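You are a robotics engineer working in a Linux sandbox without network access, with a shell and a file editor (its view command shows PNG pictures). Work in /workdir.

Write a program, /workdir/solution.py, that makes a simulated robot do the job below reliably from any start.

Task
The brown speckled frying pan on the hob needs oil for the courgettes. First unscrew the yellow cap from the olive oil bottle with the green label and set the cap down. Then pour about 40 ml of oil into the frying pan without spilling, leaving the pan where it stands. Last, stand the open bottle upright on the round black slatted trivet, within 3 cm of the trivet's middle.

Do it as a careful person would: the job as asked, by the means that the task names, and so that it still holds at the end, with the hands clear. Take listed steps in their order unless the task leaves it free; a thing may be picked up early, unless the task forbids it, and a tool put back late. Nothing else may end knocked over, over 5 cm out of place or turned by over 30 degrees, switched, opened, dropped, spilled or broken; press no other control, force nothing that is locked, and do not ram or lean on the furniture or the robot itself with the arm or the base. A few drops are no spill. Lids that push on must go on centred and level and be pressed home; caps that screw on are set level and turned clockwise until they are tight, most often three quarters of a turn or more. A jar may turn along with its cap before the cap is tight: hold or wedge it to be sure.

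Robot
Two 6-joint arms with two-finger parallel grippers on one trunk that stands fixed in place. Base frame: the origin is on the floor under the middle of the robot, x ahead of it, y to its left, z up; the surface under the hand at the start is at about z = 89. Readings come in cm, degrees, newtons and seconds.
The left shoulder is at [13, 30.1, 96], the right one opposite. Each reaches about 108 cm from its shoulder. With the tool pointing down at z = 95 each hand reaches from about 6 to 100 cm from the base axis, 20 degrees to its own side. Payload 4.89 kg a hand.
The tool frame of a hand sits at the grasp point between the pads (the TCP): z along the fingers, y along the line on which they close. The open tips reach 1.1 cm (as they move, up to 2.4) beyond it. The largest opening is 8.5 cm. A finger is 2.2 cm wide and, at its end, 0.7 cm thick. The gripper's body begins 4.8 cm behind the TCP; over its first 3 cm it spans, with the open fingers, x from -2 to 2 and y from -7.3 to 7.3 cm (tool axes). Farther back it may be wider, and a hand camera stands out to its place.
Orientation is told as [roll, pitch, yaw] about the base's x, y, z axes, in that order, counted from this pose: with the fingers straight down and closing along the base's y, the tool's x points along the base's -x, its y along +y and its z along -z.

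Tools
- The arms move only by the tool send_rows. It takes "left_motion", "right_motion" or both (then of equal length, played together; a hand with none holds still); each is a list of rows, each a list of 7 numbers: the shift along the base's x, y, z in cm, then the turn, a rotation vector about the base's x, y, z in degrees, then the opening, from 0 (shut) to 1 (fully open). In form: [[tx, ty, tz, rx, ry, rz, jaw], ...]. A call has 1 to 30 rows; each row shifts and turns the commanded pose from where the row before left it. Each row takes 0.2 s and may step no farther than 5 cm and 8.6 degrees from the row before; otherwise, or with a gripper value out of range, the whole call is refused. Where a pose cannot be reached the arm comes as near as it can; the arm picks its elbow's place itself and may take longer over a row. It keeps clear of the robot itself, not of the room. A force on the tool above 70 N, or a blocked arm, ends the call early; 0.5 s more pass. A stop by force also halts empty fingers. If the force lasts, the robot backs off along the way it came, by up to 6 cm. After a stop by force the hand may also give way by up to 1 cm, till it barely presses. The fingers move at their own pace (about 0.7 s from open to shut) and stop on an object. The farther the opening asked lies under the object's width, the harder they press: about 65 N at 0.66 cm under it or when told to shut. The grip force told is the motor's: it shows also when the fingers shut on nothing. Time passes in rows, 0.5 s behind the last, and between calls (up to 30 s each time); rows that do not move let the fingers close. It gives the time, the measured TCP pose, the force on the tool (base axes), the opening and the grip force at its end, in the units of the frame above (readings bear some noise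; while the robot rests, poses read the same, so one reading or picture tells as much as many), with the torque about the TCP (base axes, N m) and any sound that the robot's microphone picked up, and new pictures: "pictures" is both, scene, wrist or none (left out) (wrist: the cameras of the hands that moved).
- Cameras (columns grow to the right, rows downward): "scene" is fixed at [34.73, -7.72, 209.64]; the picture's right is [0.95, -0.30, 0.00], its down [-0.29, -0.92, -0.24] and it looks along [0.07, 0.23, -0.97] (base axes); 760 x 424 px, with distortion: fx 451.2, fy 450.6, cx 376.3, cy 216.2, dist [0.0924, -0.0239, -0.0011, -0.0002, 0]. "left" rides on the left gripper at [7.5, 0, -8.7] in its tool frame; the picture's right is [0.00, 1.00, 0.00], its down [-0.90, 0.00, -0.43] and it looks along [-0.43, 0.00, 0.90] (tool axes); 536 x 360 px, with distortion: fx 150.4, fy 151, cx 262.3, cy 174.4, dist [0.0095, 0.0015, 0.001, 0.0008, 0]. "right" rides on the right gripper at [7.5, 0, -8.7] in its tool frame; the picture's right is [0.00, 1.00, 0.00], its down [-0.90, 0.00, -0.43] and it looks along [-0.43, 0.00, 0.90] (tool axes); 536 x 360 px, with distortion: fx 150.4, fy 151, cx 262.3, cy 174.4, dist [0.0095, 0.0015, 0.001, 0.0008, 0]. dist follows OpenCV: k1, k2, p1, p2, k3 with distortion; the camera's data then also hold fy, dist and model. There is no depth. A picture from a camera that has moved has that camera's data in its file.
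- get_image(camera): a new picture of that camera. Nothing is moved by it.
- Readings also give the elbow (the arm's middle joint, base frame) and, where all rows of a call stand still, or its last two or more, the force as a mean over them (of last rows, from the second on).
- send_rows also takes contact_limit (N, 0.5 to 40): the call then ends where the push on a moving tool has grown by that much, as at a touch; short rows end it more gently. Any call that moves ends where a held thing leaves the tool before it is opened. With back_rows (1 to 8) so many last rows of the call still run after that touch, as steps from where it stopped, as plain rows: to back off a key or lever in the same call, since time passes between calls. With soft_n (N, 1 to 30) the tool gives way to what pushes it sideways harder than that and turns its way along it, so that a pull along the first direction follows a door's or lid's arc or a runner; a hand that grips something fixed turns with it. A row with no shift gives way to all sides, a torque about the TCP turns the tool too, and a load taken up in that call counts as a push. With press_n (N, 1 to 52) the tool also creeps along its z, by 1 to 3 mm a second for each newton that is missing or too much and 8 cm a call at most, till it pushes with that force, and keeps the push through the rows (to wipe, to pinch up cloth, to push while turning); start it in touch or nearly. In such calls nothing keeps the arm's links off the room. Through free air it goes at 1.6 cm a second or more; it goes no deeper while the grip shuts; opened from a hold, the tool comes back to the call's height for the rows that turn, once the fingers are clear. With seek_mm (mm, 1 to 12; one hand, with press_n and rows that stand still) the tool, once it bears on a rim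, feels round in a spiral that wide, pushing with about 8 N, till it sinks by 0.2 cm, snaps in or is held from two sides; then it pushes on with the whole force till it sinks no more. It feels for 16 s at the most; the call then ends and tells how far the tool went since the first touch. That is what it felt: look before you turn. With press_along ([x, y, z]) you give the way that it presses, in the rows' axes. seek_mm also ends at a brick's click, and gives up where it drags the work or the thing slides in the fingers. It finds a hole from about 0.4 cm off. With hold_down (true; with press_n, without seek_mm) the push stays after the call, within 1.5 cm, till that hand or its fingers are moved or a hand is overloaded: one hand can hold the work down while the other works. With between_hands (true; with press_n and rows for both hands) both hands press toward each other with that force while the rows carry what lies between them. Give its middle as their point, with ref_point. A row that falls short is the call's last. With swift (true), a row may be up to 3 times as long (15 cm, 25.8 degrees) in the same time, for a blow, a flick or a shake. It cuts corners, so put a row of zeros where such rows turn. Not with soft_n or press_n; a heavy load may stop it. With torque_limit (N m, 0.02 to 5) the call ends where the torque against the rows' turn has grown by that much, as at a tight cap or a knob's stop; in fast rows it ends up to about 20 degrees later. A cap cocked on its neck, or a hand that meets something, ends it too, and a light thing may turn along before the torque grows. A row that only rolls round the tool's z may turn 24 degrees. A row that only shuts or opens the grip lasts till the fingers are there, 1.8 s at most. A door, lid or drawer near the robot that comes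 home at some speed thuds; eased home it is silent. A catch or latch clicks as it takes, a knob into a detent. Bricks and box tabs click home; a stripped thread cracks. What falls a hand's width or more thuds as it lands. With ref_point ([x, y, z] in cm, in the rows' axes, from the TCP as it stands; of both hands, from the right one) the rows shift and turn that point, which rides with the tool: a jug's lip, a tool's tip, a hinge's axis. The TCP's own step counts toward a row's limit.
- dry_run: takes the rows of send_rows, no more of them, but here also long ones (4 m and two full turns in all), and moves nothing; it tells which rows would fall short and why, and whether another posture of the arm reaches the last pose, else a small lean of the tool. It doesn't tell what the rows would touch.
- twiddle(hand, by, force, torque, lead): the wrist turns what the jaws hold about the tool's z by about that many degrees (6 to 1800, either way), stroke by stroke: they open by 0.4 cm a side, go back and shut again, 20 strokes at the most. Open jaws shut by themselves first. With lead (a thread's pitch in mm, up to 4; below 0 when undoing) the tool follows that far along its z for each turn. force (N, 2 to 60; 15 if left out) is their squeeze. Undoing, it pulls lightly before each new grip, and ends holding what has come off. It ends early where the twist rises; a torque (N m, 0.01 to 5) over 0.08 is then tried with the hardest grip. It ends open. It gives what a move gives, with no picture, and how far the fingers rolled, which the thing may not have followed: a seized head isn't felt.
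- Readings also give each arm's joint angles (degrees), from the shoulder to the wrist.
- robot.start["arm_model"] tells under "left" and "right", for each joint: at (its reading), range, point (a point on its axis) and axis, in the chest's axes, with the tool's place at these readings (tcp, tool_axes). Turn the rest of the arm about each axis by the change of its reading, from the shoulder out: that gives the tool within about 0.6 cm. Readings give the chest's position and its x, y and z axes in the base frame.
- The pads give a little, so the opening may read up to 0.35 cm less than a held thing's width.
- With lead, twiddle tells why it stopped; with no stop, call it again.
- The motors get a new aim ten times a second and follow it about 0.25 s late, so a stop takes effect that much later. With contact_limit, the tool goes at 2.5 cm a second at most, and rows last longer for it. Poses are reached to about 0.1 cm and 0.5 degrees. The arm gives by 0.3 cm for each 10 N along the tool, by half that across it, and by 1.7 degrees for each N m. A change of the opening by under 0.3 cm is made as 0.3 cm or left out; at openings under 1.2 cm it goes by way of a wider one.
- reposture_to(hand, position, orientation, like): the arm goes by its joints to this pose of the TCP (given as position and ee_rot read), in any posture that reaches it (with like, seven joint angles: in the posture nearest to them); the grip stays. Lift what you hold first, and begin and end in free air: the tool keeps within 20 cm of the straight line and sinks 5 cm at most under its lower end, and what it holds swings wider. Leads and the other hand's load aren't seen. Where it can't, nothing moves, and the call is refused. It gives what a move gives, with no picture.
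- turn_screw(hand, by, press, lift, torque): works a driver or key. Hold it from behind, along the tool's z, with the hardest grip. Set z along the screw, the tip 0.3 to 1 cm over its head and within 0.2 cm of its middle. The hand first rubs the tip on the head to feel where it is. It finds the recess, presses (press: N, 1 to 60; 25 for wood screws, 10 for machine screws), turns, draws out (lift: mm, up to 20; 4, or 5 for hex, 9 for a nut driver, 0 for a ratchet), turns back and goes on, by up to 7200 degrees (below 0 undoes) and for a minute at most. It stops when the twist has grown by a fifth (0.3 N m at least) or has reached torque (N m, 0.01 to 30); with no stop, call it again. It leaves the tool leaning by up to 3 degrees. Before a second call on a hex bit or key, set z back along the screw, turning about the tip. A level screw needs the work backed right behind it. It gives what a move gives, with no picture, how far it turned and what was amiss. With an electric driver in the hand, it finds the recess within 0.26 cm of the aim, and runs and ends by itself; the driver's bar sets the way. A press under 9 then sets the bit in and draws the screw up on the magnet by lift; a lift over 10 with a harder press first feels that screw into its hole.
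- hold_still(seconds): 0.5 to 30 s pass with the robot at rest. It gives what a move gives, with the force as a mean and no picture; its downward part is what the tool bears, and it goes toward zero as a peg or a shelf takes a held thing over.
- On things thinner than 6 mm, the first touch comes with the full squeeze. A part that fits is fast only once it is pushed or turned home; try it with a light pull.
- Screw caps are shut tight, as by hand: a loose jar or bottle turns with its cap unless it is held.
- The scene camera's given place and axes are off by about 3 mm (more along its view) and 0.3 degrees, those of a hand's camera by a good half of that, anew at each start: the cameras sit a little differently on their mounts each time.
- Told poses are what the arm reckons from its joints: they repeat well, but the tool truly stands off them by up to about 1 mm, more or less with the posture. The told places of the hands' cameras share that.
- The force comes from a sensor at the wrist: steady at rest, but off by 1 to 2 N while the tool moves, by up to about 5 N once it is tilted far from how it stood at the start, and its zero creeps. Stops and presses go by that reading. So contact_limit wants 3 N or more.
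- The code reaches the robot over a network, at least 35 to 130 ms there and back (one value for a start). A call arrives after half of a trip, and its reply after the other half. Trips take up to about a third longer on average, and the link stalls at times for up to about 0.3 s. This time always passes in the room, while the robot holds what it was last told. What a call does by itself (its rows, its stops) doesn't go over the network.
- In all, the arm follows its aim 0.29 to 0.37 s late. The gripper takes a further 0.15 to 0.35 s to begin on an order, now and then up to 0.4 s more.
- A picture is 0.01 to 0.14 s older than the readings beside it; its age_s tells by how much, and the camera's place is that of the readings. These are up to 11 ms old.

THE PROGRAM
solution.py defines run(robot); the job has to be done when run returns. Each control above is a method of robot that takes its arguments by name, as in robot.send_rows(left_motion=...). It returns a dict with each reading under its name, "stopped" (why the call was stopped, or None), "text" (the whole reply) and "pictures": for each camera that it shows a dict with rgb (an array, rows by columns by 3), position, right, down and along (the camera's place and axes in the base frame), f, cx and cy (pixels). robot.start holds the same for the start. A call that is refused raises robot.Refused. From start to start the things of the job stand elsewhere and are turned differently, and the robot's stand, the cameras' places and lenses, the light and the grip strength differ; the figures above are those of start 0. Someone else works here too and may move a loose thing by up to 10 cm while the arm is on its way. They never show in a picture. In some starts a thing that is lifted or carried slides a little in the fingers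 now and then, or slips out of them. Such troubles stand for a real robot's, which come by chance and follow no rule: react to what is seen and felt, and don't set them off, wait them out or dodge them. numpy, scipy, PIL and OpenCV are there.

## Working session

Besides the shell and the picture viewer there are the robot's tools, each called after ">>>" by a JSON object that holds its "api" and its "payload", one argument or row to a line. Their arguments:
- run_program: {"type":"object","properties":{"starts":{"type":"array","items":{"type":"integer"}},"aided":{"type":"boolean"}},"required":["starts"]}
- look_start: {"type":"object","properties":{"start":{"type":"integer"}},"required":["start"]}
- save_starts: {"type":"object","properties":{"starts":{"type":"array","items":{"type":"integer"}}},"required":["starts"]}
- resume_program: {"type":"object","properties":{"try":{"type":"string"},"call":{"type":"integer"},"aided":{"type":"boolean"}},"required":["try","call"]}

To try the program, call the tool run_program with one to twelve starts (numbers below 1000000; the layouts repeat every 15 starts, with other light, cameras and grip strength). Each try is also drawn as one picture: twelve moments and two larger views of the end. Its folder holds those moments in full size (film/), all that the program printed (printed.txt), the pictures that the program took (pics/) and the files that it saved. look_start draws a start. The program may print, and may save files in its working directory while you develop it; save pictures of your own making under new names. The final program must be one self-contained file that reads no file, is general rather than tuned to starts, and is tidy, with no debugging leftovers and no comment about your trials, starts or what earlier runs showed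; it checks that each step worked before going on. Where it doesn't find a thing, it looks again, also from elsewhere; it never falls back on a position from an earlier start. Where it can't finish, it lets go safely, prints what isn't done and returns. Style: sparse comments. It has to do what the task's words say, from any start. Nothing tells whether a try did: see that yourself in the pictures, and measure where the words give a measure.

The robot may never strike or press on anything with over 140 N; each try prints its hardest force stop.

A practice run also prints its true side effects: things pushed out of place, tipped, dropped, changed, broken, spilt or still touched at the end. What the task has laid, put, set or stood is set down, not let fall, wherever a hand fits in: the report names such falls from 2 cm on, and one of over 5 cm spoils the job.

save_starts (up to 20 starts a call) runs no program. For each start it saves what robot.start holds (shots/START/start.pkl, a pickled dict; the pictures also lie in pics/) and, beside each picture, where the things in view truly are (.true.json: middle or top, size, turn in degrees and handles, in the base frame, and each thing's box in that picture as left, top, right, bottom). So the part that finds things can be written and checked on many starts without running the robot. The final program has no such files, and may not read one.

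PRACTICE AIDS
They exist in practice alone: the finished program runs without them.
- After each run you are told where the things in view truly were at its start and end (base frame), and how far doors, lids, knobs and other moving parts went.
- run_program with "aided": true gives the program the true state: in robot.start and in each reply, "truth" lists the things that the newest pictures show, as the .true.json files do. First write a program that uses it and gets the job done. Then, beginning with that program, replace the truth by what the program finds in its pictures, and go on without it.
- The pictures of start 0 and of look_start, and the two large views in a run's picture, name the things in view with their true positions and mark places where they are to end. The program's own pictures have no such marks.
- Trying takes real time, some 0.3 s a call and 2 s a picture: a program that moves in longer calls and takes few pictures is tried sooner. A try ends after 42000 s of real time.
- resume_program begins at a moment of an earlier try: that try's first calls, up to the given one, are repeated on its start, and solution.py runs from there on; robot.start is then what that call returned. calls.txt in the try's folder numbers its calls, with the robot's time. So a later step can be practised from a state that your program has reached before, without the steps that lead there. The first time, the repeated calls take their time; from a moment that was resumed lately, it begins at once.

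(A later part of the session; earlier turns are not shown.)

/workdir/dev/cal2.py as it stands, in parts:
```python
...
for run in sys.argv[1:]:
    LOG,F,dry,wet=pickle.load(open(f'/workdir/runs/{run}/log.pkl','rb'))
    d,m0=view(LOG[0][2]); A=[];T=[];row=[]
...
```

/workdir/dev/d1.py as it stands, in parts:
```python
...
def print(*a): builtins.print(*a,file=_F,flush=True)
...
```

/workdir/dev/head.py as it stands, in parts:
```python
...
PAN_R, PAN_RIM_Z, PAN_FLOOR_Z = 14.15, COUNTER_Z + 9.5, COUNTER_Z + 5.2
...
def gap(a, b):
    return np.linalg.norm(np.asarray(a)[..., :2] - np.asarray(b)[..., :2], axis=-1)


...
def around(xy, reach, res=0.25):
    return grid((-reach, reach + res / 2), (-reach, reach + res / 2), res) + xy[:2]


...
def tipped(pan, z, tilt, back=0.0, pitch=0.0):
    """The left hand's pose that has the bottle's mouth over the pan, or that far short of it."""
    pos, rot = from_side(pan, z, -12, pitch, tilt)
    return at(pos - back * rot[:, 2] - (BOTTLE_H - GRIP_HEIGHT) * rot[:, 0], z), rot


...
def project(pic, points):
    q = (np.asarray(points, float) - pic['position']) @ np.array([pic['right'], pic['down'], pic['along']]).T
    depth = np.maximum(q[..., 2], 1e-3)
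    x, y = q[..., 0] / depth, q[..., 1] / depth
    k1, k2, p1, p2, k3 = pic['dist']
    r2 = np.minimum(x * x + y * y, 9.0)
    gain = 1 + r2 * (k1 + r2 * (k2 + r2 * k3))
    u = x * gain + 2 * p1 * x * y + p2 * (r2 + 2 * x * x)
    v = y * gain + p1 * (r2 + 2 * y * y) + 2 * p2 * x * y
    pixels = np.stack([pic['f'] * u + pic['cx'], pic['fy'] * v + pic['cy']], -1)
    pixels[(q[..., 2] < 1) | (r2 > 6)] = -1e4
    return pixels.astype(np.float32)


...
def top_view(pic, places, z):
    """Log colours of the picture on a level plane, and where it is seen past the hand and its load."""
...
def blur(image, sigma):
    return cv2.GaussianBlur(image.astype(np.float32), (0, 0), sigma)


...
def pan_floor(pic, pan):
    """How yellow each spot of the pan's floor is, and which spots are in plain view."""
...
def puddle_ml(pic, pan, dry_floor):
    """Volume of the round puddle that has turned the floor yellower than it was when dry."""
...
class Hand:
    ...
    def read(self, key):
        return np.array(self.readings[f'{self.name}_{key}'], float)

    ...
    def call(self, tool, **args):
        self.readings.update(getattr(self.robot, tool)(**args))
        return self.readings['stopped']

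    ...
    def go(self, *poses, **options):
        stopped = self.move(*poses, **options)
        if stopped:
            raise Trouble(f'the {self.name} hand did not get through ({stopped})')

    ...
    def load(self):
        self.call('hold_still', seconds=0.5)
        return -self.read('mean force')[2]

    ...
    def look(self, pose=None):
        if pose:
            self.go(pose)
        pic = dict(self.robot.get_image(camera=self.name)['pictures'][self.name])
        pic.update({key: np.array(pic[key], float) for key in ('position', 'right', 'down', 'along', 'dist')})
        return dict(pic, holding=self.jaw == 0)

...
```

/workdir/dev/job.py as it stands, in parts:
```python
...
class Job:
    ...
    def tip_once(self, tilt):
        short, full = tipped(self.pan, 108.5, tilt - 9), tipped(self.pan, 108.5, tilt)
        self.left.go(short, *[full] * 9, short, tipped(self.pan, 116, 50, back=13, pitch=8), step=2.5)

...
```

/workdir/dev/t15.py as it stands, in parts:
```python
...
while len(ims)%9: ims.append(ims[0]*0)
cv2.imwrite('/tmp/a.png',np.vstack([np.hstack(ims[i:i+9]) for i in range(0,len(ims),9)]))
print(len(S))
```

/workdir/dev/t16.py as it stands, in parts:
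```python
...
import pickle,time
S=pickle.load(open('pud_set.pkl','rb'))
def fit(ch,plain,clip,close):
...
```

View /workdir/runs/021_start44/film.png

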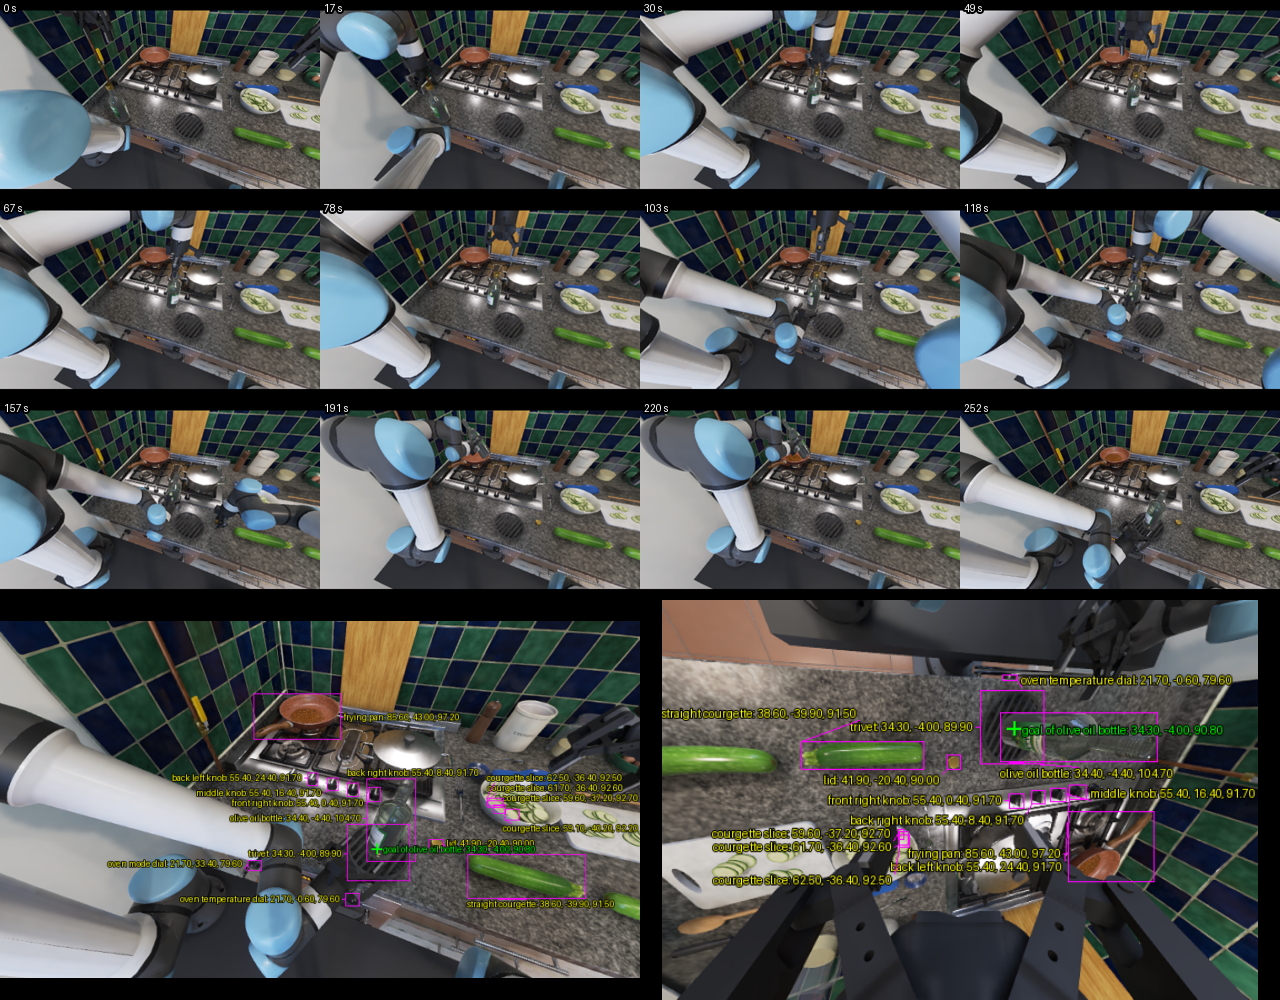

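```bash
cd /workdir/dev; cat > t17.py <<'E'
from head import *
import pickle,sys,re
ims=[]
for run in sys.argv[1:]:
    L=pickle.load(open(f'/workdir/runs/{run}/log.pkl','rb')); N=open(f'/workdir/runs/{run}/notes.txt').read()
    ml=[float(x) for x in re.findall(r'puddle_ml ([\d.]+)',N)]
    pans=re.findall(r'find_pan \([\d.]+, array\(\[ *([\d.]+) *, *([\d.]+) *\]',N); pan=np.array(pans[2],float)
    idx=[i for i,e in enumerate(L) if e[1]=='left' and e[2]['holding'] and e[2]['position'][0]>65]
    dry=pan_floor(L[idx[-len(ml)-1]][2],pan); row=[]
    for i,v in list(zip(idx[-len(ml):],ml))[-4:]:
        wet=L[i][2]; ch=pan_floor(wet,pan)[0]-dry[0]; G=around(pan,11,.14)[::-1,::-1]
        a=(np.exp(top_view(wet,G,94.2)[0])-8).clip(0,255).astype(np.uint8)[...,::-1].copy()
        b=cv2.resize(cv2.applyColorMap(((ch*500+40)*dry[1])[::-1,::-1].clip(0,255).astype(np.uint8),cv2.COLORMAP_TURBO),a.shape[:2])
        cv2.putText(a,f'{run[-2:]} {v:.1f}',(2,12),0,.45,(255,255,255),1); row.append(np.vstack([a,b]))
    ims.append(np.hstack(row))
if len(ims)%2: ims.append(ims[0]*0)
cv2.imwrite('/tmp/a.png',np.vstack([np.hstack(ims[i:i+2]) for i in range(0,len(ims),2)]))
E
python3 t17.py 021_start4{0,1,2,3,4,8}; sed -n 1,75p ../runs/021_start44/notes.txt | cut -c1-150
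```

```text
1.3 right send_rows [37.91, -35.98, 127.97] [0.0, -0.1, 0.0] F [0.1, 0.3, 0.2] w 8.53 
2.6 left send_rows [42.98, 31.91, 132.93] [0.2, 0.2, 0.0] F [-0.4, 0.2, -0.6] w 8.53 
4.7 left send_rows [62.03, 30.06, 129.05] [-0.1, -35.1, 0.1] F [0.3, 2.6, -0.1] w 8.53 
   find_pan (0.6267979, array([94.75, 39.75]))
7.0 left send_rows [42.97, 15.06, 132.97] [-0.2, -0.2, 0.1] F [0.1, -0.3, -0.9] w 8.53 
8.5 left send_rows [43.01, -0.11, 132.95] [0.1, 0.2, -0.4] F [0.2, -0.2, -0.8] w 8.53 
   find_trivet (0.45502317, array([34.  , -4.25]))
   find_trivet (0.43949592, array([34.25, -4.25]))
   find_trivet (0.47031862, array([34., -4.]))
   cap_in_two (0.8627083008594422, array([26.75, 36.5 ]))
12.3 left send_rows [26.71, 36.54, 127.12] [0.0, 0.2, 90.0] F [0.3, -0.7, -0.4] w 8.53 
   cap_near [26.95 36.73]
17.4 left send_rows [27.02, 36.85, 116.34] [-0.1, -0.6, 89.9] F [0.7, -0.3, 0.0] w 8.53 
   cap_near [26.95 36.66]
18.4 right send_rows [38.07, -36.03, 128.03] [-0.1, -0.1, 0.0] F [-0.2, 0.1, 0.3] w 8.53 
   find_trivet (0.5082285, array([34.25, -4.25]))
19.6 left hold_still [27.02, 36.85, 116.35] [-0.1, -0.6, 89.9] F [0.52, -0.17, -0.01] w 8.53 
21.5 left send_rows [27.0, 36.85, 116.34] [-0.1, -0.6, 89.9] F [-0.5, -0.1, 0.5] w 3.25 
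22.8 left send_rows [27.01, 36.82, 118.04] [-0.1, -0.6, 89.9] F [0.2, 0.2, -8.7] w 3.25 
23.9 left hold_still [27.02, 36.83, 118.11] [-0.1, -0.6, 89.9] F [0.33, 0.25, -8.69] w 3.25 
30.2 left send_rows [45.79, 9.12, 118.09] [0.1, 0.1, 0.2] F [0.3, -0.1, -8.5] w 3.25 
31.2 left hold_still [45.78, 9.09, 118.07] [0.1, 0.1, 0.2] F [0.12, 0.19, -7.93] w 3.25 
33.6 left send_rows [45.78, 9.09, 116.34] [0.1, 0.0, 0.2] F [0.0, 0.3, -6.4] w 3.25 stopped in row 9 (left hand): the force on the tool changed by as 
35.3 left send_rows [45.78, 9.09, 116.38] [0.1, -0.1, 0.2] F [0.3, 0.0, -0.6] w 8.48 
36.6 left send_rows [45.8, 9.08, 127.36] [0.2, 0.2, 0.2] F [0.1, -0.4, -1.3] w 8.48 
37.9 left send_rows [37.96, 10.0, 129.95] [-0.2, -0.1, 0.2] F [0.4, -0.3, -0.5] w 8.48 
42.6 left reposture_to [44.94, 4.99, 130.03] [-113.0, 90.0, 47.0] F [0.9, 1.9, 2.6] w 8.48 
44.3 right send_rows [44.05, -31.99, 130.06] [29.7, 0.0, 0.2] F [1.6, 1.2, 1.9] w 8.53 
   cap_near None
49.1 left reposture_to [38.04, 9.97, 130.04] [0.1, -0.1, 0.2] F [-0.2, 0.0, -0.7] w 8.48 
   cap_in_two (0.0, None)
50.6 left send_rows [44.93, 22.09, 132.95] [-0.3, 0.0, -0.4] F [0.5, -0.6, -0.9] w 8.48 
   cap_in_two (0.0, None)
52.2 left send_rows [49.99, 36.01, 132.97] [0.1, 0.1, 0.1] F [0.1, -0.6, -0.6] w 8.48 
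   cap_in_two (0.7651371592221252, array([45.14,  9.14]))
55.6 left send_rows [45.22, 9.01, 127.19] [0.0, -0.1, 90.3] F [0.2, 0.0, 0.1] w 8.48 
   cap_near [45.23  9.62]
60.7 left send_rows [45.24, 9.62, 116.31] [0.1, 0.1, 90.2] F [0.7, 0.2, 0.4] w 8.48 
   cap_near [45.21  9.65]
62.5 right send_rows [38.02, -35.99, 127.99] [0.5, -0.2, 0.0] F [-0.4, 0.6, 0.0] w 8.53 
   find_trivet (0.5211136, array([34.25, -4.25]))
63.8 left hold_still [45.22, 9.61, 116.23] [0.1, 0.1, 90.2] F [0.31, 0.08, -0.15] w 8.48 
65.5 left send_rows [45.2, 9.61, 116.24] [0.1, 0.2, 89.9] F [-0.7, 0.0, 0.0] w 3.2 
66.8 left send_rows [45.22, 9.64, 118.06] [0.1, 0.1, 89.9] F [0.4, -0.2, -8.9] w 3.2 
67.8 left hold_still [45.23, 9.63, 118.08] [0.1, 0.1, 89.9] F [0.51, -0.26, -8.83] w 3.2 
71.1 left send_rows [45.74, 8.97, 118.05] [0.0, 0.2, -0.1] F [0.1, 0.0, -8.3] w 3.2 
72.2 left hold_still [45.74, 8.96, 118.06] [0.0, 0.2, -0.1] F [-0.22, -0.1, -8.16] w 3.2 
74.6 left send_rows [45.82, 9.01, 116.25] [0.0, 0.2, -0.1] F [0.3, 0.2, -5.7] w 3.2 stopped in row 9 (left hand): the force on the tool changed by as 
76.3 left send_rows [45.77, 8.95, 116.29] [-0.1, 0.1, -0.1] F [0.3, 0.2, -0.2] w 8.53 
77.6 left send_rows [45.69, 9.04, 127.24] [-0.1, 0.0, -0.1] F [0.7, -0.1, -0.5] w 8.53 
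78.9 left send_rows [38.07, 10.0, 130.0] [0.0, 0.0, -0.1] F [1.1, -0.4, -0.6] w 8.53 
83.6 left reposture_to [44.99, 4.99, 129.94] [83.9, 89.9, -116.3] F [0.5, 1.6, 2.8] w 8.53 
85.3 right send_rows [44.0, -32.02, 130.01] [29.9, 0.2, 0.1] F [1.4, 2.1, 2.4] w 8.53 
   cap_near [45.8   8.69]
86.9 left send_rows [43.76, -6.32, 124.06] [82.8, 89.8, -120.8] F [1.1, 2.3, 2.3] w 8.53 
97.2 left send_rows [43.77, -6.29, 99.97] [-150.2, 89.7, 6.1] F [0.7, 2.2, 2.5] w 8.53 
99.8 left send_rows [35.86, 9.69, 100.05] [-12.6, 89.7, 161.8] F [1.1, 2.1, 2.1] w 8.53 
103.3 right send_rows [45.74, 8.77, 127.06] [-0.2, 0.0, 90.0] F [0.0, 0.0, 0.1] w 8.53 
   cap_near [45.58  9.28]
104.4 left send_rows [35.59, 10.11, 99.96] [-110.9, 89.7, 64.7] F [1.8, 1.8, 1.6] w 8.53 
109.2 left send_rows [45.61, 9.22, 99.95] [149.2, 89.7, -35.7] F [1.0, 1.9, 2.2] w 8.53 
110.3 left hold_still [45.6, 9.23, 99.94] [149.6, 89.7, -35.2] F [0.82, 1.88, 2.15] w 8.53 
112.4 left send_rows [45.6, 9.15, 99.98] [152.5, 89.8, -32.4] F [0.7, 0.7, 2.4] w 7.49 
113.3 right send_rows [45.6, 9.23, 127.06] [0.0, -0.1, 89.9] F [-0.3, 0.4, 0.0] w 8.53 
   cap_near [45.62  9.35]
118.2 right send_rows [45.66, 9.34, 116.79] [0.0, -0.1, 89.9] F [0.0, 0.2, 0.2] w 8.53 
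   cap_near [45.54  9.39]
140.7 right twiddle [45.74, 9.21, 117.59] [0.2, -0.3, -169.6] F [0.3, 0.5, -0.7] w 3.25 it has come off its thread and is still held
143.0 right send_rows [45.72, 9.25, 121.63] [0.2, -0.3, -169.6] F [-0.4, 0.1, -0.3] w 3.25 
143.9 right send_rows [45.72, 9.26, 121.62] [0.2, -0.3, -169.6] F [-0.2, 0.4, -0.5] w 3.25 
149.0 right send_rows [42.04, -20.07, 98.01] [-0.2, -0.2, 90.3] F [-0.4, 0.6, 0.0] w 3.25 
154.6 right send_rows [42.02, -20.01, 91.4] [-0.1, -0.1, 90.4] F [-0.1, 0.5, 1.1] w 3.25 stopped in row 25 (right hand): the force on the tool changed
155.5 right send_rows [42.02, -20.01, 91.4] [-0.2, -0.1, 90.4] F [-0.7, 0.2, 0.8] w 3.25 
157.0 right send_rows [42.02, -20.01, 91.4] [-0.2, -0.2, 90.4] F [-0.3, 0.8, 0.1] w 5.07 
158.3 right send_rows [41.91, -20.04, 102.98] [0.2, 0.0, 89.7] F [-0.2, 0.9, -0.1] w 5.07 
```

View /tmp/a.png

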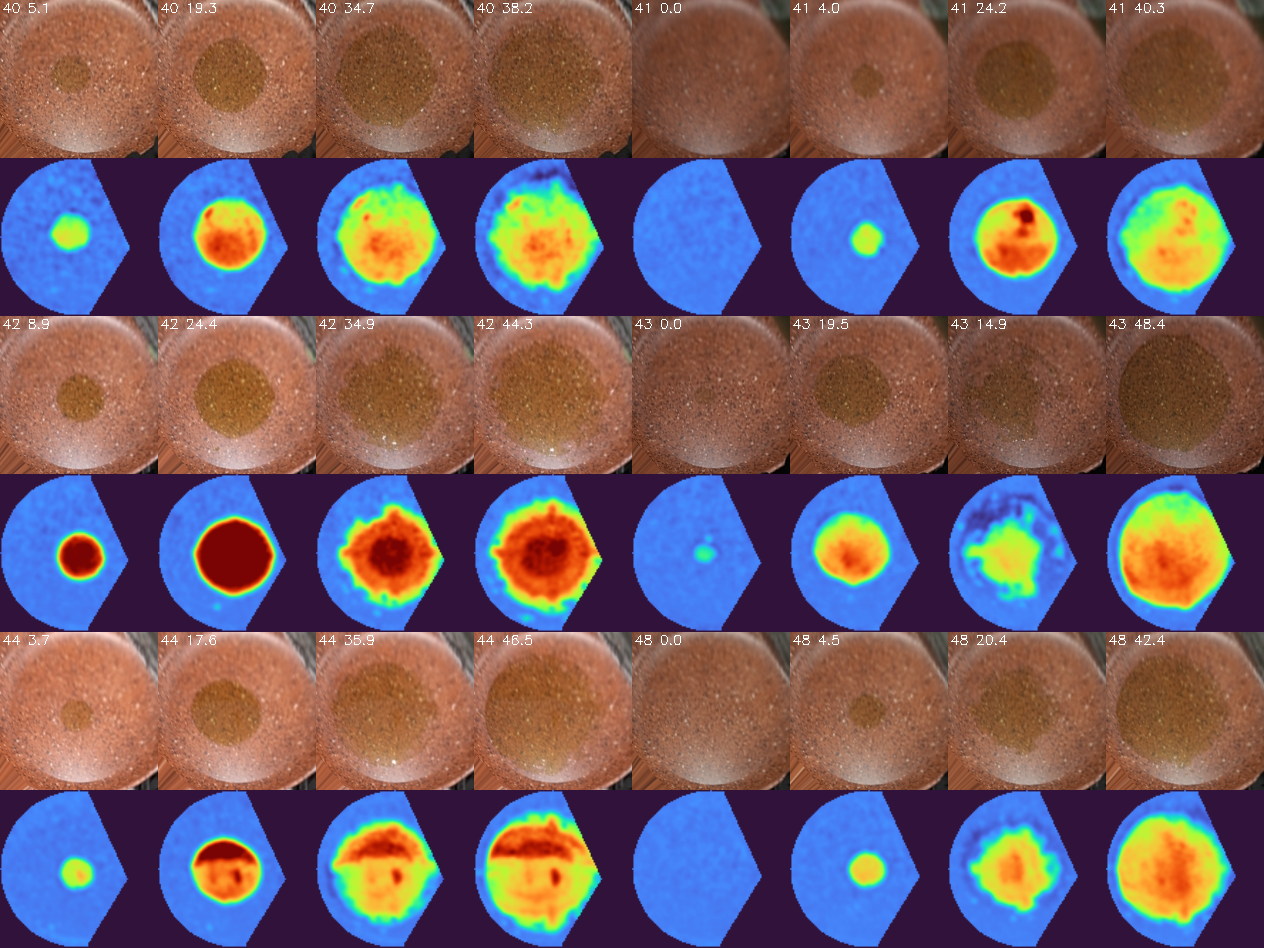

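```bash
cd /workdir/dev; cat > t18.py <<'E'
from head import *
import pickle,sys,re
S=pickle.load(open('pud_set.pkl','rb')); S=[s for s in S if not s[0].startswith('4')]
for run in [f'021_start{s}' for s in (40,41,42,43,44,48)]:
    L=pickle.load(open(f'/workdir/runs/{run}/log.pkl','rb')); N=open(f'/workdir/runs/{run}/notes.txt').read()
    ml=[float(x) for x in re.findall(r'puddle_ml ([\d.]+)',N)]
    pans=re.findall(r'find_pan \([\d.]+, array\(\[ *([\d.]+) *, *([\d.]+) *\]',N); pan=np.array(pans[2],float)
    idx=[i for i,e in enumerate(L) if e[1]=='left' and e[2]['holding'] and e[2]['position'][0]>65]
    for k,i in enumerate(idx[-len(ml):]): S.append((f'{run[-2:]}_{k}',pan,L[idx[-len(ml)-1]][2],L[i][2]))
pickle.dump(S,open('pud_set.pkl','wb'))
D={s[0]:s for s in S}; cols=[]
for n in ('43_4','43_5','43_6','48_5','40_7','42_6','s11','018'):
    _,pan,dry,wet=D[n]; G=around(pan,11,.14)[::-1,::-1]
    a=top_view(wet,G,94.2)[0]; d=top_view(dry,G,94.2)[0]; ch=blur(a-d,1.5)
    cm=lambda x,k,o=128:cv2.applyColorMap((x*k+o).clip(0,255).astype(np.uint8),cv2.COLORMAP_TURBO)
    pic=(np.exp(a)-8).clip(0,255).astype(np.uint8)[...,::-1].copy(); cv2.putText(pic,n,(2,12),0,.45,(255,255,255),1)
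    hp=lambda x:x.mean(2)-blur(x.mean(2),3)
    ha,hd=hp(a),hp(d); ncc=blur(ha*hd,4)/np.sqrt(blur(ha*ha,4)*blur(hd*hd,4))
    cols.append(np.vstack([pic,cm(ch[...,0],350),cm(ch[...,2],250),cm(ch[...,0]-ch[...,1],900),cm(ch[...,1]-ch[...,2],400),cm(ncc,255,0)]))
cv2.imwrite('/tmp/a.png',np.hstack(cols))
E
python3 t18.py
```

```text
(no output)
```

View /tmp/a.png

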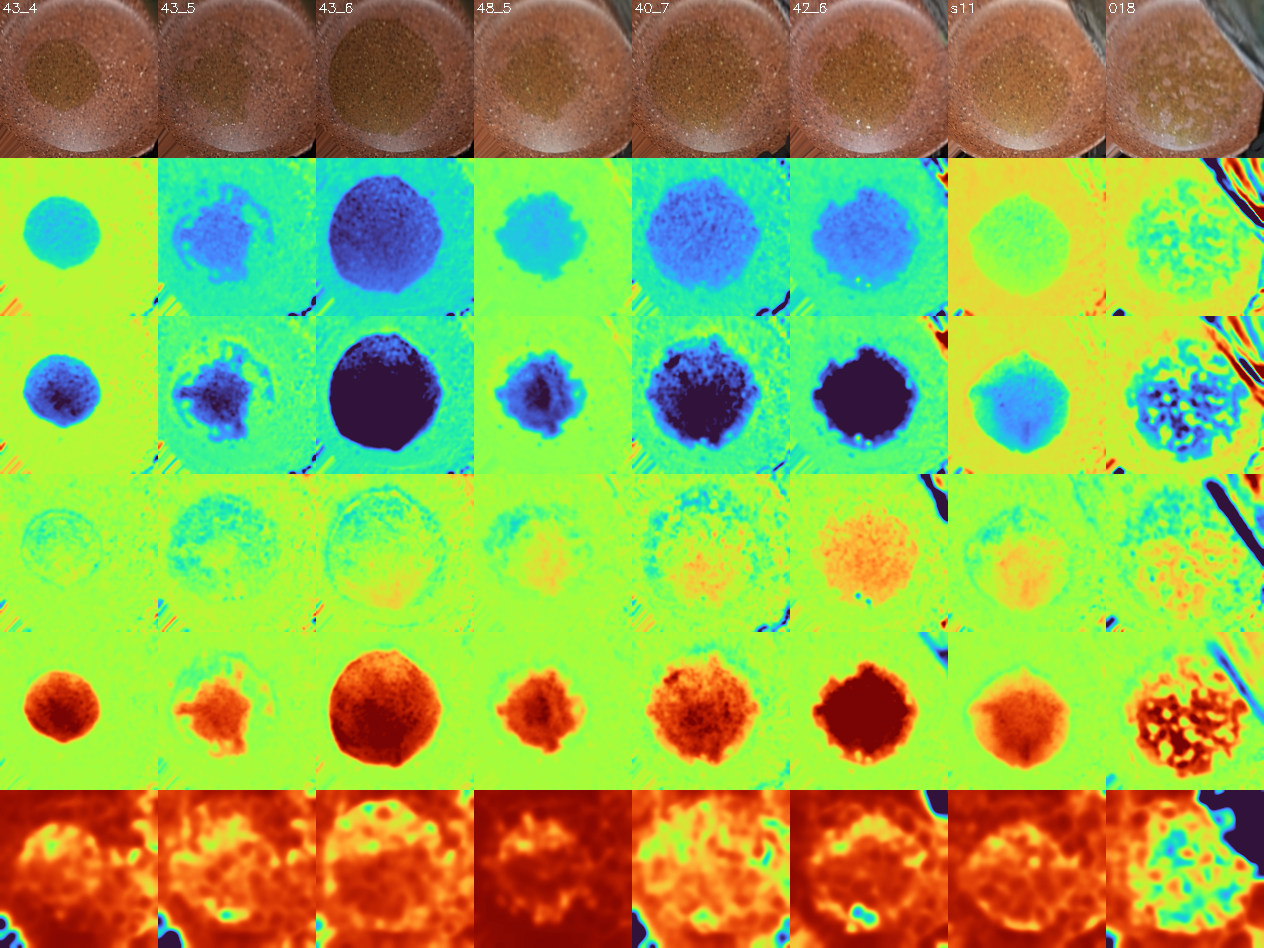

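```bash
cd /workdir/dev; cat > t19.py <<'E'
from head import *
import head,pickle,sys
S=pickle.load(open('pud_set.pkl','rb'))
def floor2(pic, pan):
    places = around(pan, 11, 0.2)
    colours, seen = top_view(pic, places, PAN_FLOOR_Z)
    colours = blur(colours, 1.3)
    plain = cv2.erode((seen & (colours[..., 0] - colours[..., 1] > 0.08)).astype(np.uint8), np.ones((5, 5))) > 0
    return colours, plain & (gap(places, pan) < 11)
def disc(n): return cv2.getStructuringElement(cv2.MORPH_ELLIPSE,(n,n))
def est(pic,pan,dry_floor,thr=.12):
    dry,plain=dry_floor
    red,green,blue=(floor2(pic,pan)[0]-dry).transpose(2,0,1)
    yellow=cv2.morphologyEx((plain&(green-blue>0.1)).astype(np.uint8),cv2.MORPH_OPEN,disc(5))
    if not yellow.any(): return 0,0,0,plain*0,None,0
    ref=np.median(red[plain&(green-blue<0.05)]); con=ref-np.median(red[yellow>0])
    dark=plain&(red<ref-con/2)&(cv2.dilate(yellow,disc(25))>0)
    wet=cv2.morphologyEx(dark.astype(np.uint8),cv2.MORPH_OPEN,disc(3))
    hull=cv2.fillConvexPoly(np.zeros_like(wet),cv2.convexHull(cv2.findNonZero(wet)),1)
    edge=np.argwhere((cv2.morphologyEx(hull,cv2.MORPH_GRADIENT,disc(3))>0)&(cv2.erode(plain.astype(np.uint8),disc(7))>0))
    (a,b,c)=np.linalg.lstsq(np.column_stack([2*edge,np.ones(len(edge))]),(edge**2).sum(1),rcond=None)[0]
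    return np.pi*(c+a*a+b*b)*.04,hull.sum()*.04,wet.sum()*.04,wet*1+hull,(a,b),con
if __name__=='__main__':
    ims=[];R={}
    for n,pan,dry,wet in S:
        A,H,W,m,c,con=est(wet,pan,floor2(dry,pan))
        old=puddle_ml(wet,pan,pan_floor(dry,pan))/.25 if A or '-v' in sys.argv else 0
        R[n]=(old,A,H,W)
        if A or old:
            print(f'{n:7} old {old:4.0f} circle {A:4.0f} hull {H:4.0f} wet {W:4.0f} contrast {con:.2f}')
            im=np.dstack([(m*110).astype(np.uint8)]*3); cv2.circle(im,(round(c[1]),round(c[0])),round((A/.04/np.pi)**.5),(0,0,255)); im=im[::-1,::-1].copy(); cv2.putText(im,n,(2,10),0,.35,(0,255,255),1); ims.append(im)
    pickle.dump(R,open('areas.pkl','wb'))
    while len(ims)%11: ims.append(ims[0]*0)
    cv2.imwrite('/tmp/a.png',np.vstack([np.hstack(ims[i:i+11]) for i in range(0,len(ims),11)]))
E
python3 t19.py
```

```text
s1      old  121 circle  133 hull  127 wet  125 contrast 0.16
s2      old  136 circle  146 hull  133 wet  129 contrast 0.14
s4      old  122 circle  138 hull  124 wet  121 contrast 0.14
s5      old  133 circle  141 hull  123 wet  120 contrast 0.15
s6      old  128 circle  141 hull  132 wet  129 contrast 0.14
s7      old  124 circle  133 hull  127 wet  124 contrast 0.15
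s8      old  137 circle  149 hull  132 wet  129 contrast 0.15
s9      old  138 circle  142 hull  120 wet  117 contrast 0.14
s10     old  123 circle  136 hull  131 wet  128 contrast 0.14
s11     old  111 circle  148 hull  140 wet  136 contrast 0.10
s12     old  146 circle  178 hull  150 wet  147 contrast 0.13
s13     old  123 circle  128 hull  126 wet  124 contrast 0.16
s14     old  177 circle  179 hull  164 wet  161 contrast 0.16
r14_18  old   55 circle   61 hull   60 wet   59 contrast 0.16
r14_19  old  104 circle  113 hull  112 wet  110 contrast 0.17
016     old  276 circle  262 hull  194 wet  184 contrast 0.14
017     old  273 circle  284 hull  217 wet  212 contrast 0.19
018     old  164 circle  218 hull  166 wet  125 contrast 0.11
019     old  280 circle  291 hull  218 wet  212 contrast 0.13
020     old  246 circle  245 hull  191 wet  182 contrast 0.11
40_4    old   20 circle   23 hull   23 wet   23 contrast 0.13
40_5    old   77 circle   81 hull   81 wet   80 contrast 0.17
40_6    old  139 circle  151 hull  150 wet  146 contrast 0.14
40_7    old  153 circle  189 hull  184 wet  177 contrast 0.13
41_4    old   16 circle   18 hull   18 wet   17 contrast 0.14
41_5    old   97 circle  100 hull  100 wet   98 contrast 0.19
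41_6    old  161 circle  174 hull  173 wet  169 contrast 0.14
42_4    old   36 circle   36 hull   36 wet   35 contrast 0.16
42_5    old   98 circle   95 hull   95 wet   93 contrast 0.18
42_6    old  140 circle  156 hull  155 wet  142 contrast 0.14
42_7    old  177 circle  197 hull  186 wet  175 contrast 0.14
43_3    old    0 circle    8 hull    7 wet    6 contrast 0.12
43_4    old   78 circle   83 hull   83 wet   81 contrast 0.17
43_5    old   60 circle  111 hull  108 wet   85 contrast 0.13
43_6    old  194 circle  208 hull  200 wet  196 contrast 0.17
44_3    old   15 circle   17 hull   17 wet   16 contrast 0.12
44_4    old   70 circle   70 hull   70 wet   68 contrast 0.17
44_5    old  143 circle  156 hull  158 wet  150 contrast 0.13
44_6    old  186 circle  209 hull  203 wet  192 contrast 0.13
48_4    old   18 circle   20 hull   20 wet   20 contrast 0.14
48_5    old   81 circle  110 hull  109 wet  101 contrast 0.14
48_6    old  169 circle  185 hull  185 wet  179 contrast 0.14
```

View /tmp/a.png

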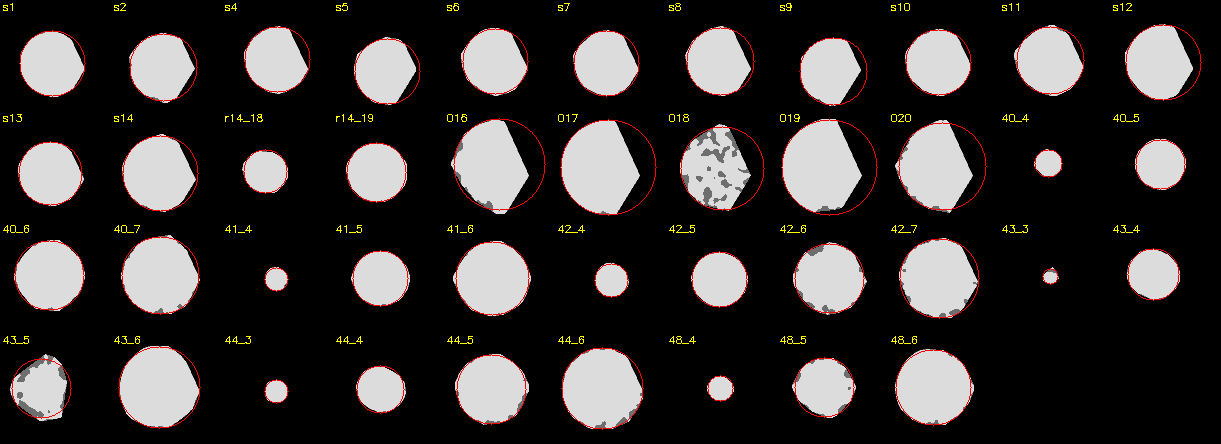

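```bash
cd /workdir; sed -n 60,84p runs/021_start43/calls.txt | cut -c1-130; grep -n -A12 "TIP 92.18" runs/021_start43/notes.txt | cut -c1-140; cat dev/e9.py
```

```text
60 141.5 s send_rows
61 141.7 s get_image
62 147.8 s send_rows
63 148.7 s send_rows
64 148.8 s get_image
65 155.2 s send_rows
66 156.2 s send_rows
67 156.3 s get_image
68 162.5 s send_rows
69 163.4 s send_rows
70 163.5 s get_image
71 170.2 s send_rows
72 171.1 s send_rows
73 171.2 s get_image
74 177.6 s send_rows
75 179.3 s send_rows
76 179.4 s get_image
77 186.7 s send_rows
78 187.6 s send_rows
79 187.7 s get_image
80 194.1 s send_rows
81 195.0 s send_rows
82 195.1 s get_image
83 201.5 s send_rows
84 203.4 s send_rows
89:TIP 92.18220960464176
90-186.7 left send_rows [87.85, 35.85, 116.03] [79.6, 39.6, -108.8] F [0.6, -1.1, -6.5] w 7.28 
91-187.6 left send_rows [87.73, 35.9, 115.97] [80.1, 39.4, -108.0] F [0.5, -1.1, -6.7] w 7.28 
92-   find_pan (0.9338947, array([104.75,  45.5 ]))
93-   puddle_ml 14.906857141283156
94-TIP 92.98220960464175
95-194.1 left send_rows [87.82, 35.94, 115.96] [79.1, 39.8, -109.2] F [0.4, -1.4, -6.7] w 7.28 
96-195.0 left send_rows [87.73, 35.8, 115.99] [79.9, 39.5, -108.2] F [0.6, -1.2, -5.7] w 7.28 
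97-   find_pan (0.8849576, array([104.5,  45.5]))
98-   puddle_ml 48.388380846916405
99-201.5 left send_rows [51.95, 14.08, 118.04] [20.2, 89.5, -158.9] F [1.2, -1.4, -5.4] w 7.28 
100-203.4 right send_rows [55.74, -22.71, 123.93] [14.8, 0.0, 0.0] F [-0.2, -0.5, -0.4] w 8.52 
101-   find_trivet (0.47043133, array([52. ,  2.5]))


def run(robot):
    import pickle
    job = Job(robot); job.pan = np.array([98.75, 40.75]); L = job.left; L.jaw = 0.0; LOG = []
    def snap(): LOG.append((str(L.readings['clock']), 'left', L.look()))
    for t in (0.5, 2, 3, 5, 10, 20):
        L.call('hold_still', seconds=t); snap()
    for _ in range(2):
        job.tip_once(84); L.go(tipped(job.pan, 116, 50, back=13, pitch=8)); snap()
    pickle.dump(LOG, open('log.pkl', 'wb'))
```

```bash
cd /workdir/dev; cat > e11.py <<'E'


def run(robot):
    import pickle
    job = Job(robot); job.pan = np.array([104.5, 45.5]); L = job.left; L.jaw = 0.0; LOG = []
    def snap(): LOG.append((str(L.readings['clock']), 'left', L.look()))
    snap()
    for t in (0.5, 1.5, 3, 6, 15):
        L.call('hold_still', seconds=t); snap()
    job.tip_once(91.8); L.go(tipped(job.pan, 116, 50, back=13, pitch=8)); snap()
    for t in (2, 8):
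        L.call('hold_still', seconds=t); snap()
    pickle.dump(LOG, open('log.pkl', 'wb'))
E
cat head.py job.py e11.py > ../solution.py
```

```text
(no output)
```

>>> {"api": "resume_program", "payload": {
  "try": "021_start43",
  "call": 78
}}

```text
start 43: the program ran to its end; ended at 236 s after 18 calls; force stops 0; side effects: olive oil tipped; olive oil is still touched; picture: runs/022_start43/film.png
truly, at the start (base frame, cm): olive oil bottle middle [47.9, 37.2, 102.9], turned -104.0 degrees; frying pan middle [95.6, 48.0, 97.2], turned 159.0 degrees; trivet top [52.2, 2.7, 90.8], turned -74.0 degrees; lid middle [47.9, 37.2, 116.1], turned -104.0 degrees; trivet middle [52.2, 2.7, 89.9], turned -74.0 degrees; yellow gas valve middle [57.0, 60.8, 116.8], turned to 0.0 degrees (shut 0.0, open 90.0)
truly, at the end (base frame, cm): olive oil bottle middle [88.7, 37.9, 117.8], turned 159.0 degrees; frying pan middle [95.6, 48.0, 97.2], turned 159.0 degrees; trivet top [52.2, 2.7, 90.8], turned -74.0 degrees; tiny burner cap middle [81.3, 44.9, 91.9], turned -90.0 degrees; wok burner head middle [81.3, 44.9, 91.2], turned -90.0 degrees; wok pan support middle [93.2, 45.2, 91.5], turned -90.0 degrees; long burner cap middle [93.0, 21.3, 91.8], turned -90.0 degrees; long burner crown middle [93.0, 21.3, 91.2], turned -90.0 degrees; long-burner pan support middle [93.3, 21.4, 91.5], turned -90.0 degrees; front left knob middle [65.4, 37.4, 91.7], turned to 0.0 degrees (shut 0.0, open 170.0); back left knob middle [65.4, 29.4, 91.7], turned to 0.0 degrees (shut 0.0, open 170.0); middle knob middle [65.4, 21.4, 91.7], turned to 0.0 degrees (shut 0.0, open 170.0); straight courgette middle [48.6, -34.9, 91.5], turned -90.0 degrees;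 bamboo chopping board middle [123.4, 20.5, 111.5], turned -90.0 degrees; steel lid middle [81.3, -0.8, 103.8], turned -90.0 degrees; back right knob middle [65.4, 13.4, 91.7], turned to 0.0 degrees (shut 0.0, open 170.0)
truly, parts that move: yellow gas valve turns from 0 (shut) to 90 (open) degrees: 0 at the start, 0 to 0 on the way, 0 at the end; back left knob turns from 0 (shut) to 170 (open) degrees: 0 at the start, 0 to 0 on the way, 0 at the end; front left knob turns from 0 (shut) to 170 (open) degrees: 0 at the start, 0 to 0 on the way, 0 at the end; middle knob turns from 0 (shut) to 170 (open) degrees: 0 at the start, 0 to 0 on the way, 0 at the end; back right knob turns from 0 (shut) to 170 (open) degrees: 0 at the start, 0 to 0 on the way, 0 at the end; front right knob turns from 0 (shut) to 170 (open) degrees: 0 at the start, 0 to 0 on the way, 0 at the end; oven mode dial turns from 0 (shut) to 270 (open) degrees: 0 at the start, 0 to 0 on the way, 0 at the end; oven temperature dial turns from 0 (shut) to 260 (open) degrees: 0 at the start, 0 to 0 on the way, 0 at the end
```

```bash
cd /workdir/dev; cat head.py job.py > ../solution.py; cat > t20.py <<'E'
from t19 import *
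D={s[0]:s for s in S}; _,pan,dry,wet=D['43_5']; L=pickle.load(open('/workdir/runs/022_start43/log.pkl','rb')); cols=[]
for t,p in [('orig',wet)]+[(e[0],e[2]) for e in L]:
    G=around(pan,11,.17)[::-1,::-1]; a=top_view(p,G,94.2)[0]; d=top_view(dry,G,94.2)[0]; ch=blur(a-d,1.3)
    cm=lambda x,k,o=128:cv2.applyColorMap((x*k+o).clip(0,255).astype(np.uint8),cv2.COLORMAP_TURBO)
    pic=(np.exp(a)-8).clip(0,255).astype(np.uint8)[...,::-1].copy(); cv2.putText(pic,t,(2,12),0,.45,(255,255,255),1)
    cols.append(np.vstack([pic,cm(ch[...,0]-np.percentile(ch[...,0],75),500,180),cm(ch[...,1]-ch[...,2],400)]))
    A,H,W,m,c,con=est(p,pan,floor2(dry,pan)); print(t,f'old {puddle_ml(p,pan,pan_floor(dry,pan))/.25:4.0f} circle {A:4.0f} wet {W:4.0f} contrast {con:.2f}')
cv2.imwrite('/tmp/a.png',np.hstack(cols))
E
python3 t20.py
```

```text
orig old   60 circle  111 wet   85 contrast 0.13
187.6 old   60 circle  110 wet   84 contrast 0.13
188.8 old   60 circle  111 wet   84 contrast 0.12
191.1 old   60 circle  111 wet   85 contrast 0.12
194.8 old   60 circle  112 wet   85 contrast 0.12
201.6 old   60 circle  113 wet   86 contrast 0.12
217.4 old   60 circle  113 wet   85 contrast 0.12
224.4 old  151 circle  179 wet  172 contrast 0.13
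227.1 old  149 circle  180 wet  173 contrast 0.13
235.9 old  151 circle  181 wet  173 contrast 0.13
```

View /tmp/a.png

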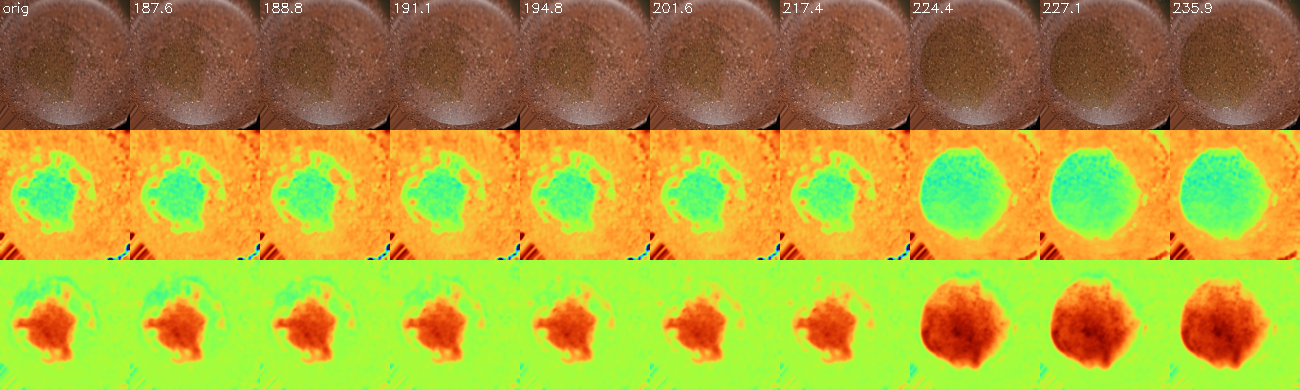

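```bash
cd /workdir/dev; grep -a "TIP" ../runs/014_start5/notes.txt | tr '\n' ' '; cat > t21.py <<'E'
from t19 import floor2,disc,S
from head import *
import pickle,re
from scipy.optimize import least_squares
D={s[0]:s for s in S}
L=pickle.load(open('/workdir/runs/022_start43/log.pkl','rb')); D['43b']=('43b',*D['43_5'][1:3],L[6][2])
def est(change,plain,frac=.5,reach=25,op=3,mix=0):
    red,green,blue=change.transpose(2,0,1)
    yellow=cv2.morphologyEx((plain&(green-blue>0.1)).astype(np.uint8),cv2.MORPH_OPEN,disc(5))
    if not yellow.any(): return 0
    ref=np.median(red[plain&(green-blue<0.05)]); con=ref-np.median(red[yellow>0])
    dark=plain&(red<ref-con*frac)&(cv2.dilate(yellow,disc(reach))>0)
    wet=cv2.morphologyEx(dark.astype(np.uint8),cv2.MORPH_OPEN,disc(op))
    hull=cv2.fillConvexPoly(np.zeros_like(wet),cv2.convexHull(cv2.findNonZero(wet)),1)
    edge=np.argwhere((cv2.morphologyEx(hull,cv2.MORPH_GRADIENT,disc(3))>0)&(cv2.erode(plain.astype(np.uint8),disc(7))>0))
    (a,b,c)=np.linalg.lstsq(np.column_stack([2*edge,np.ones(len(edge))]),(edge**2).sum(1),rcond=None)[0]
    return np.pi*(c+a*a+b*b)*.04
CH={}
for n,(_,pan,dry,wet) in D.items():
    d,pl=floor2(dry,pan); CH[n]=(floor2(wet,pan)[0]-d,pl)
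SEQ=[]
for s in (40,41,42,43,44,48):
    T=[float(x) for x in re.findall(r'TIP ([\d.]+)',open(f'/workdir/runs/021_start{s}/notes.txt').read())]
    SEQ.append((s,T,[f'{s}_{k}' for k in range(len(T))]))
SEQ.append((43,SEQ[3][1][:-1]+[91.8],SEQ[3][2][:-1]+['43b']))
T=[float(x) for x in re.findall(r'TIP ([\d.]+)',open(f'/workdir/runs/014_start5/notes.txt').read())]
SEQ.append((5,T,[f'r14_{i}' for i in range(14,14+len(T))]))
def model(A,show=False,P=None):
    ids=sorted({s for s,_,_ in SEQ})
    def res(x):
        r=[]
        for s,T,N in SEQ:
            v=0;o=x[3+ids.index(s)]; pr=[]
            for t,n in zip(T,N):
                v+=x[0]*max(t-o-v*x[1]/100,0)**(P or x[2]); r.append((v-A[n])/(6+.05*A[n])); pr.append(v)
            if show and x is sol: print('   ',s,f'{o:.1f}',[(round(t,1),round(A[n]),round(p)) for t,n,p in zip(T,N,pr) if A[n] or p>1])
        return r
    sol=None; f=least_squares(res,[8,.9,2]+[89.5]*len(ids)); sol=f.x; res(sol)
    return f'G {sol[0]:.1f} shift/100cm2 {sol[1]:.2f} p {P or sol[2]:.2f} cost {f.cost:.1f}'
if __name__=='__main__':
    R=pickle.load(open('areas.pkl','rb')); R['43b']=(151,)
    print('old',model({n:R[n][0] for n in D}))
    for v in ((.5,25,3),(.5,41,3),(.4,41,3),(.4,41,1),(.33,41,3),(.33,41,5)):
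        A={n:est(*CH[n],*v) for n in D}; print(v,model(A,v==(.4,41,3)),model(A,P=2),[round(A[n]) for n in('43_5','48_5','018','s11','s1','s13','43_4','41_5')])
E
python3 t21.py
```

```text
TIP 83.82000000000001 TIP 85.82000000000001 TIP 87.82000000000001 TIP 89.82000000000001 TIP 91.82000000000001 TIP 92.23379947863721 TIP 92.13988146695486 Traceback (most recent call last):
  File "/workdir/dev/t21.py", line 42, in <module>
    print('old',model({n:R[n][0] for n in D}))
                ~~~~~^^^^^^^^^^^^^^^^^^^^^^^^
  File "/workdir/dev/t21.py", line 38, in model
    sol=None; f=least_squares(res,[8,.9,2]+[89.5]*len(ids)); sol=f.x; res(sol)
                ~~~~~~~~~~~~~^^^^^^^^^^^^^^^^^^^^^^^^^^^^^^
    return func(*args, **kwargs)
    vector_fun = VectorFunction(
        fun_wrapped,
    ...<6 lines>...
        workers=workers
    )
    self._update_fun()
    ~~~~~~~~~~~~~~~~^^
    self.f = self.fun_wrapped(xp_copy(self.x))
             ~~~~~~~~~~~~~~~~^^^^^^^^^^^^^^^^^
    return np.atleast_1d(self.fun(x))
                         ~~~~~~~~^^^
    return self.f(x, *self.args, **self.kwargs)
           ~~~~~~^^^^^^^^^^^^^^^^^^^^^^^^^^^^^^
  File "/workdir/dev/t21.py", line 35, in res
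    v+=x[0]*max(t-o-v*x[1]/100,0)**(P or x[2]); r.append((v-A[n])/(6+.05*A[n])); pr.append(v)
                                                            ~^^^
KeyError: 'r14_20'
```

```bash
cd /workdir/dev; sed -i "s|^SEQ.append((5,T,|L=pickle.load(open('/workdir/runs/014_start5/log.pkl','rb')); D['r14_20']=('r14_20',*D['r14_19'][1:3],dict(L[20][2],holding=True,dist=np.array(L[20][2]['dist'],float))); d,pl=floor2(D['r14_19'][2],D['r14_19'][1]); CH['r14_20']=(floor2(D['r14_20'][3],D['r14_19'][1])[0]-d,pl)\nSEQ.append((5,T,|; s|R\['43b'\]=(151,)|R['43b']=(151,); R['r14_20']=(137,)|" t21.py; python3 t21.py 2>&1 | tail -22
```

```text
old G 0.3 shift/100cm2 0.53 p 3.39 cost 32.3
(0.5, 25, 3) G 14.7 shift/100cm2 0.40 p 1.45 cost 7.5 G 5.4 shift/100cm2 0.38 p 2.00 cost 7.6 [111, 110, 218, 148, 133, 128, 83, 100]
(0.5, 41, 3) G 22.3 shift/100cm2 0.49 p 1.22 cost 4.1 G 6.0 shift/100cm2 0.45 p 2.00 cost 4.6 [140, 110, 218, 148, 133, 128, 83, 100]
    40 91.2 [(92.0, 25, 17), (93.8, 84, 85), (94.2, 156, 158), (93.6, 196, 201)]
    41 90.9 [(92.0, 19, 24), (93.9, 104, 106), (93.7, 179, 168)]
    42 90.7 [(92.0, 37, 31), (93.4, 98, 102), (93.4, 163, 163), (93.1, 204, 205)]
    43 89.5 [(90.0, 8, 11), (92.0, 86, 79), (92.2, 145, 144), (93.0, 213, 225)]
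    44 89.3 [(90.0, 18, 14), (91.9, 73, 85), (92.5, 165, 165), (91.6, 219, 203)]
    48 90.8 [(92.0, 22, 27), (93.8, 114, 109), (94.1, 191, 188)]
    43 89.5 [(90.0, 8, 11), (92.0, 86, 79), (92.2, 145, 144), (91.8, 184, 186)]
    5 89.7 [(89.8, 0, 2), (91.8, 63, 58), (92.2, 116, 120), (92.1, 169, 169)]
(0.4, 41, 3) G 23.0 shift/100cm2 0.47 p 1.21 cost 4.5 G 6.0 shift/100cm2 0.43 p 2.00 cost 5.0 [145, 114, 225, 153, 136, 132, 86, 104]
(0.4, 41, 1) G 23.4 shift/100cm2 0.43 p 1.20 cost 5.0 G 5.9 shift/100cm2 0.40 p 2.00 cost 5.6 [153, 115, 228, 153, 136, 132, 86, 104]
(0.33, 41, 3) G 23.8 shift/100cm2 0.40 p 1.17 cost 5.1 G 5.8 shift/100cm2 0.38 p 2.00 cost 5.7 [150, 118, 233, 156, 139, 134, 88, 106]
(0.33, 41, 5) G 25.5 shift/100cm2 0.47 p 1.15 cost 4.9 G 6.1 shift/100cm2 0.43 p 2.00 cost 5.6 [146, 117, 228, 155, 139, 134, 87, 106]
```

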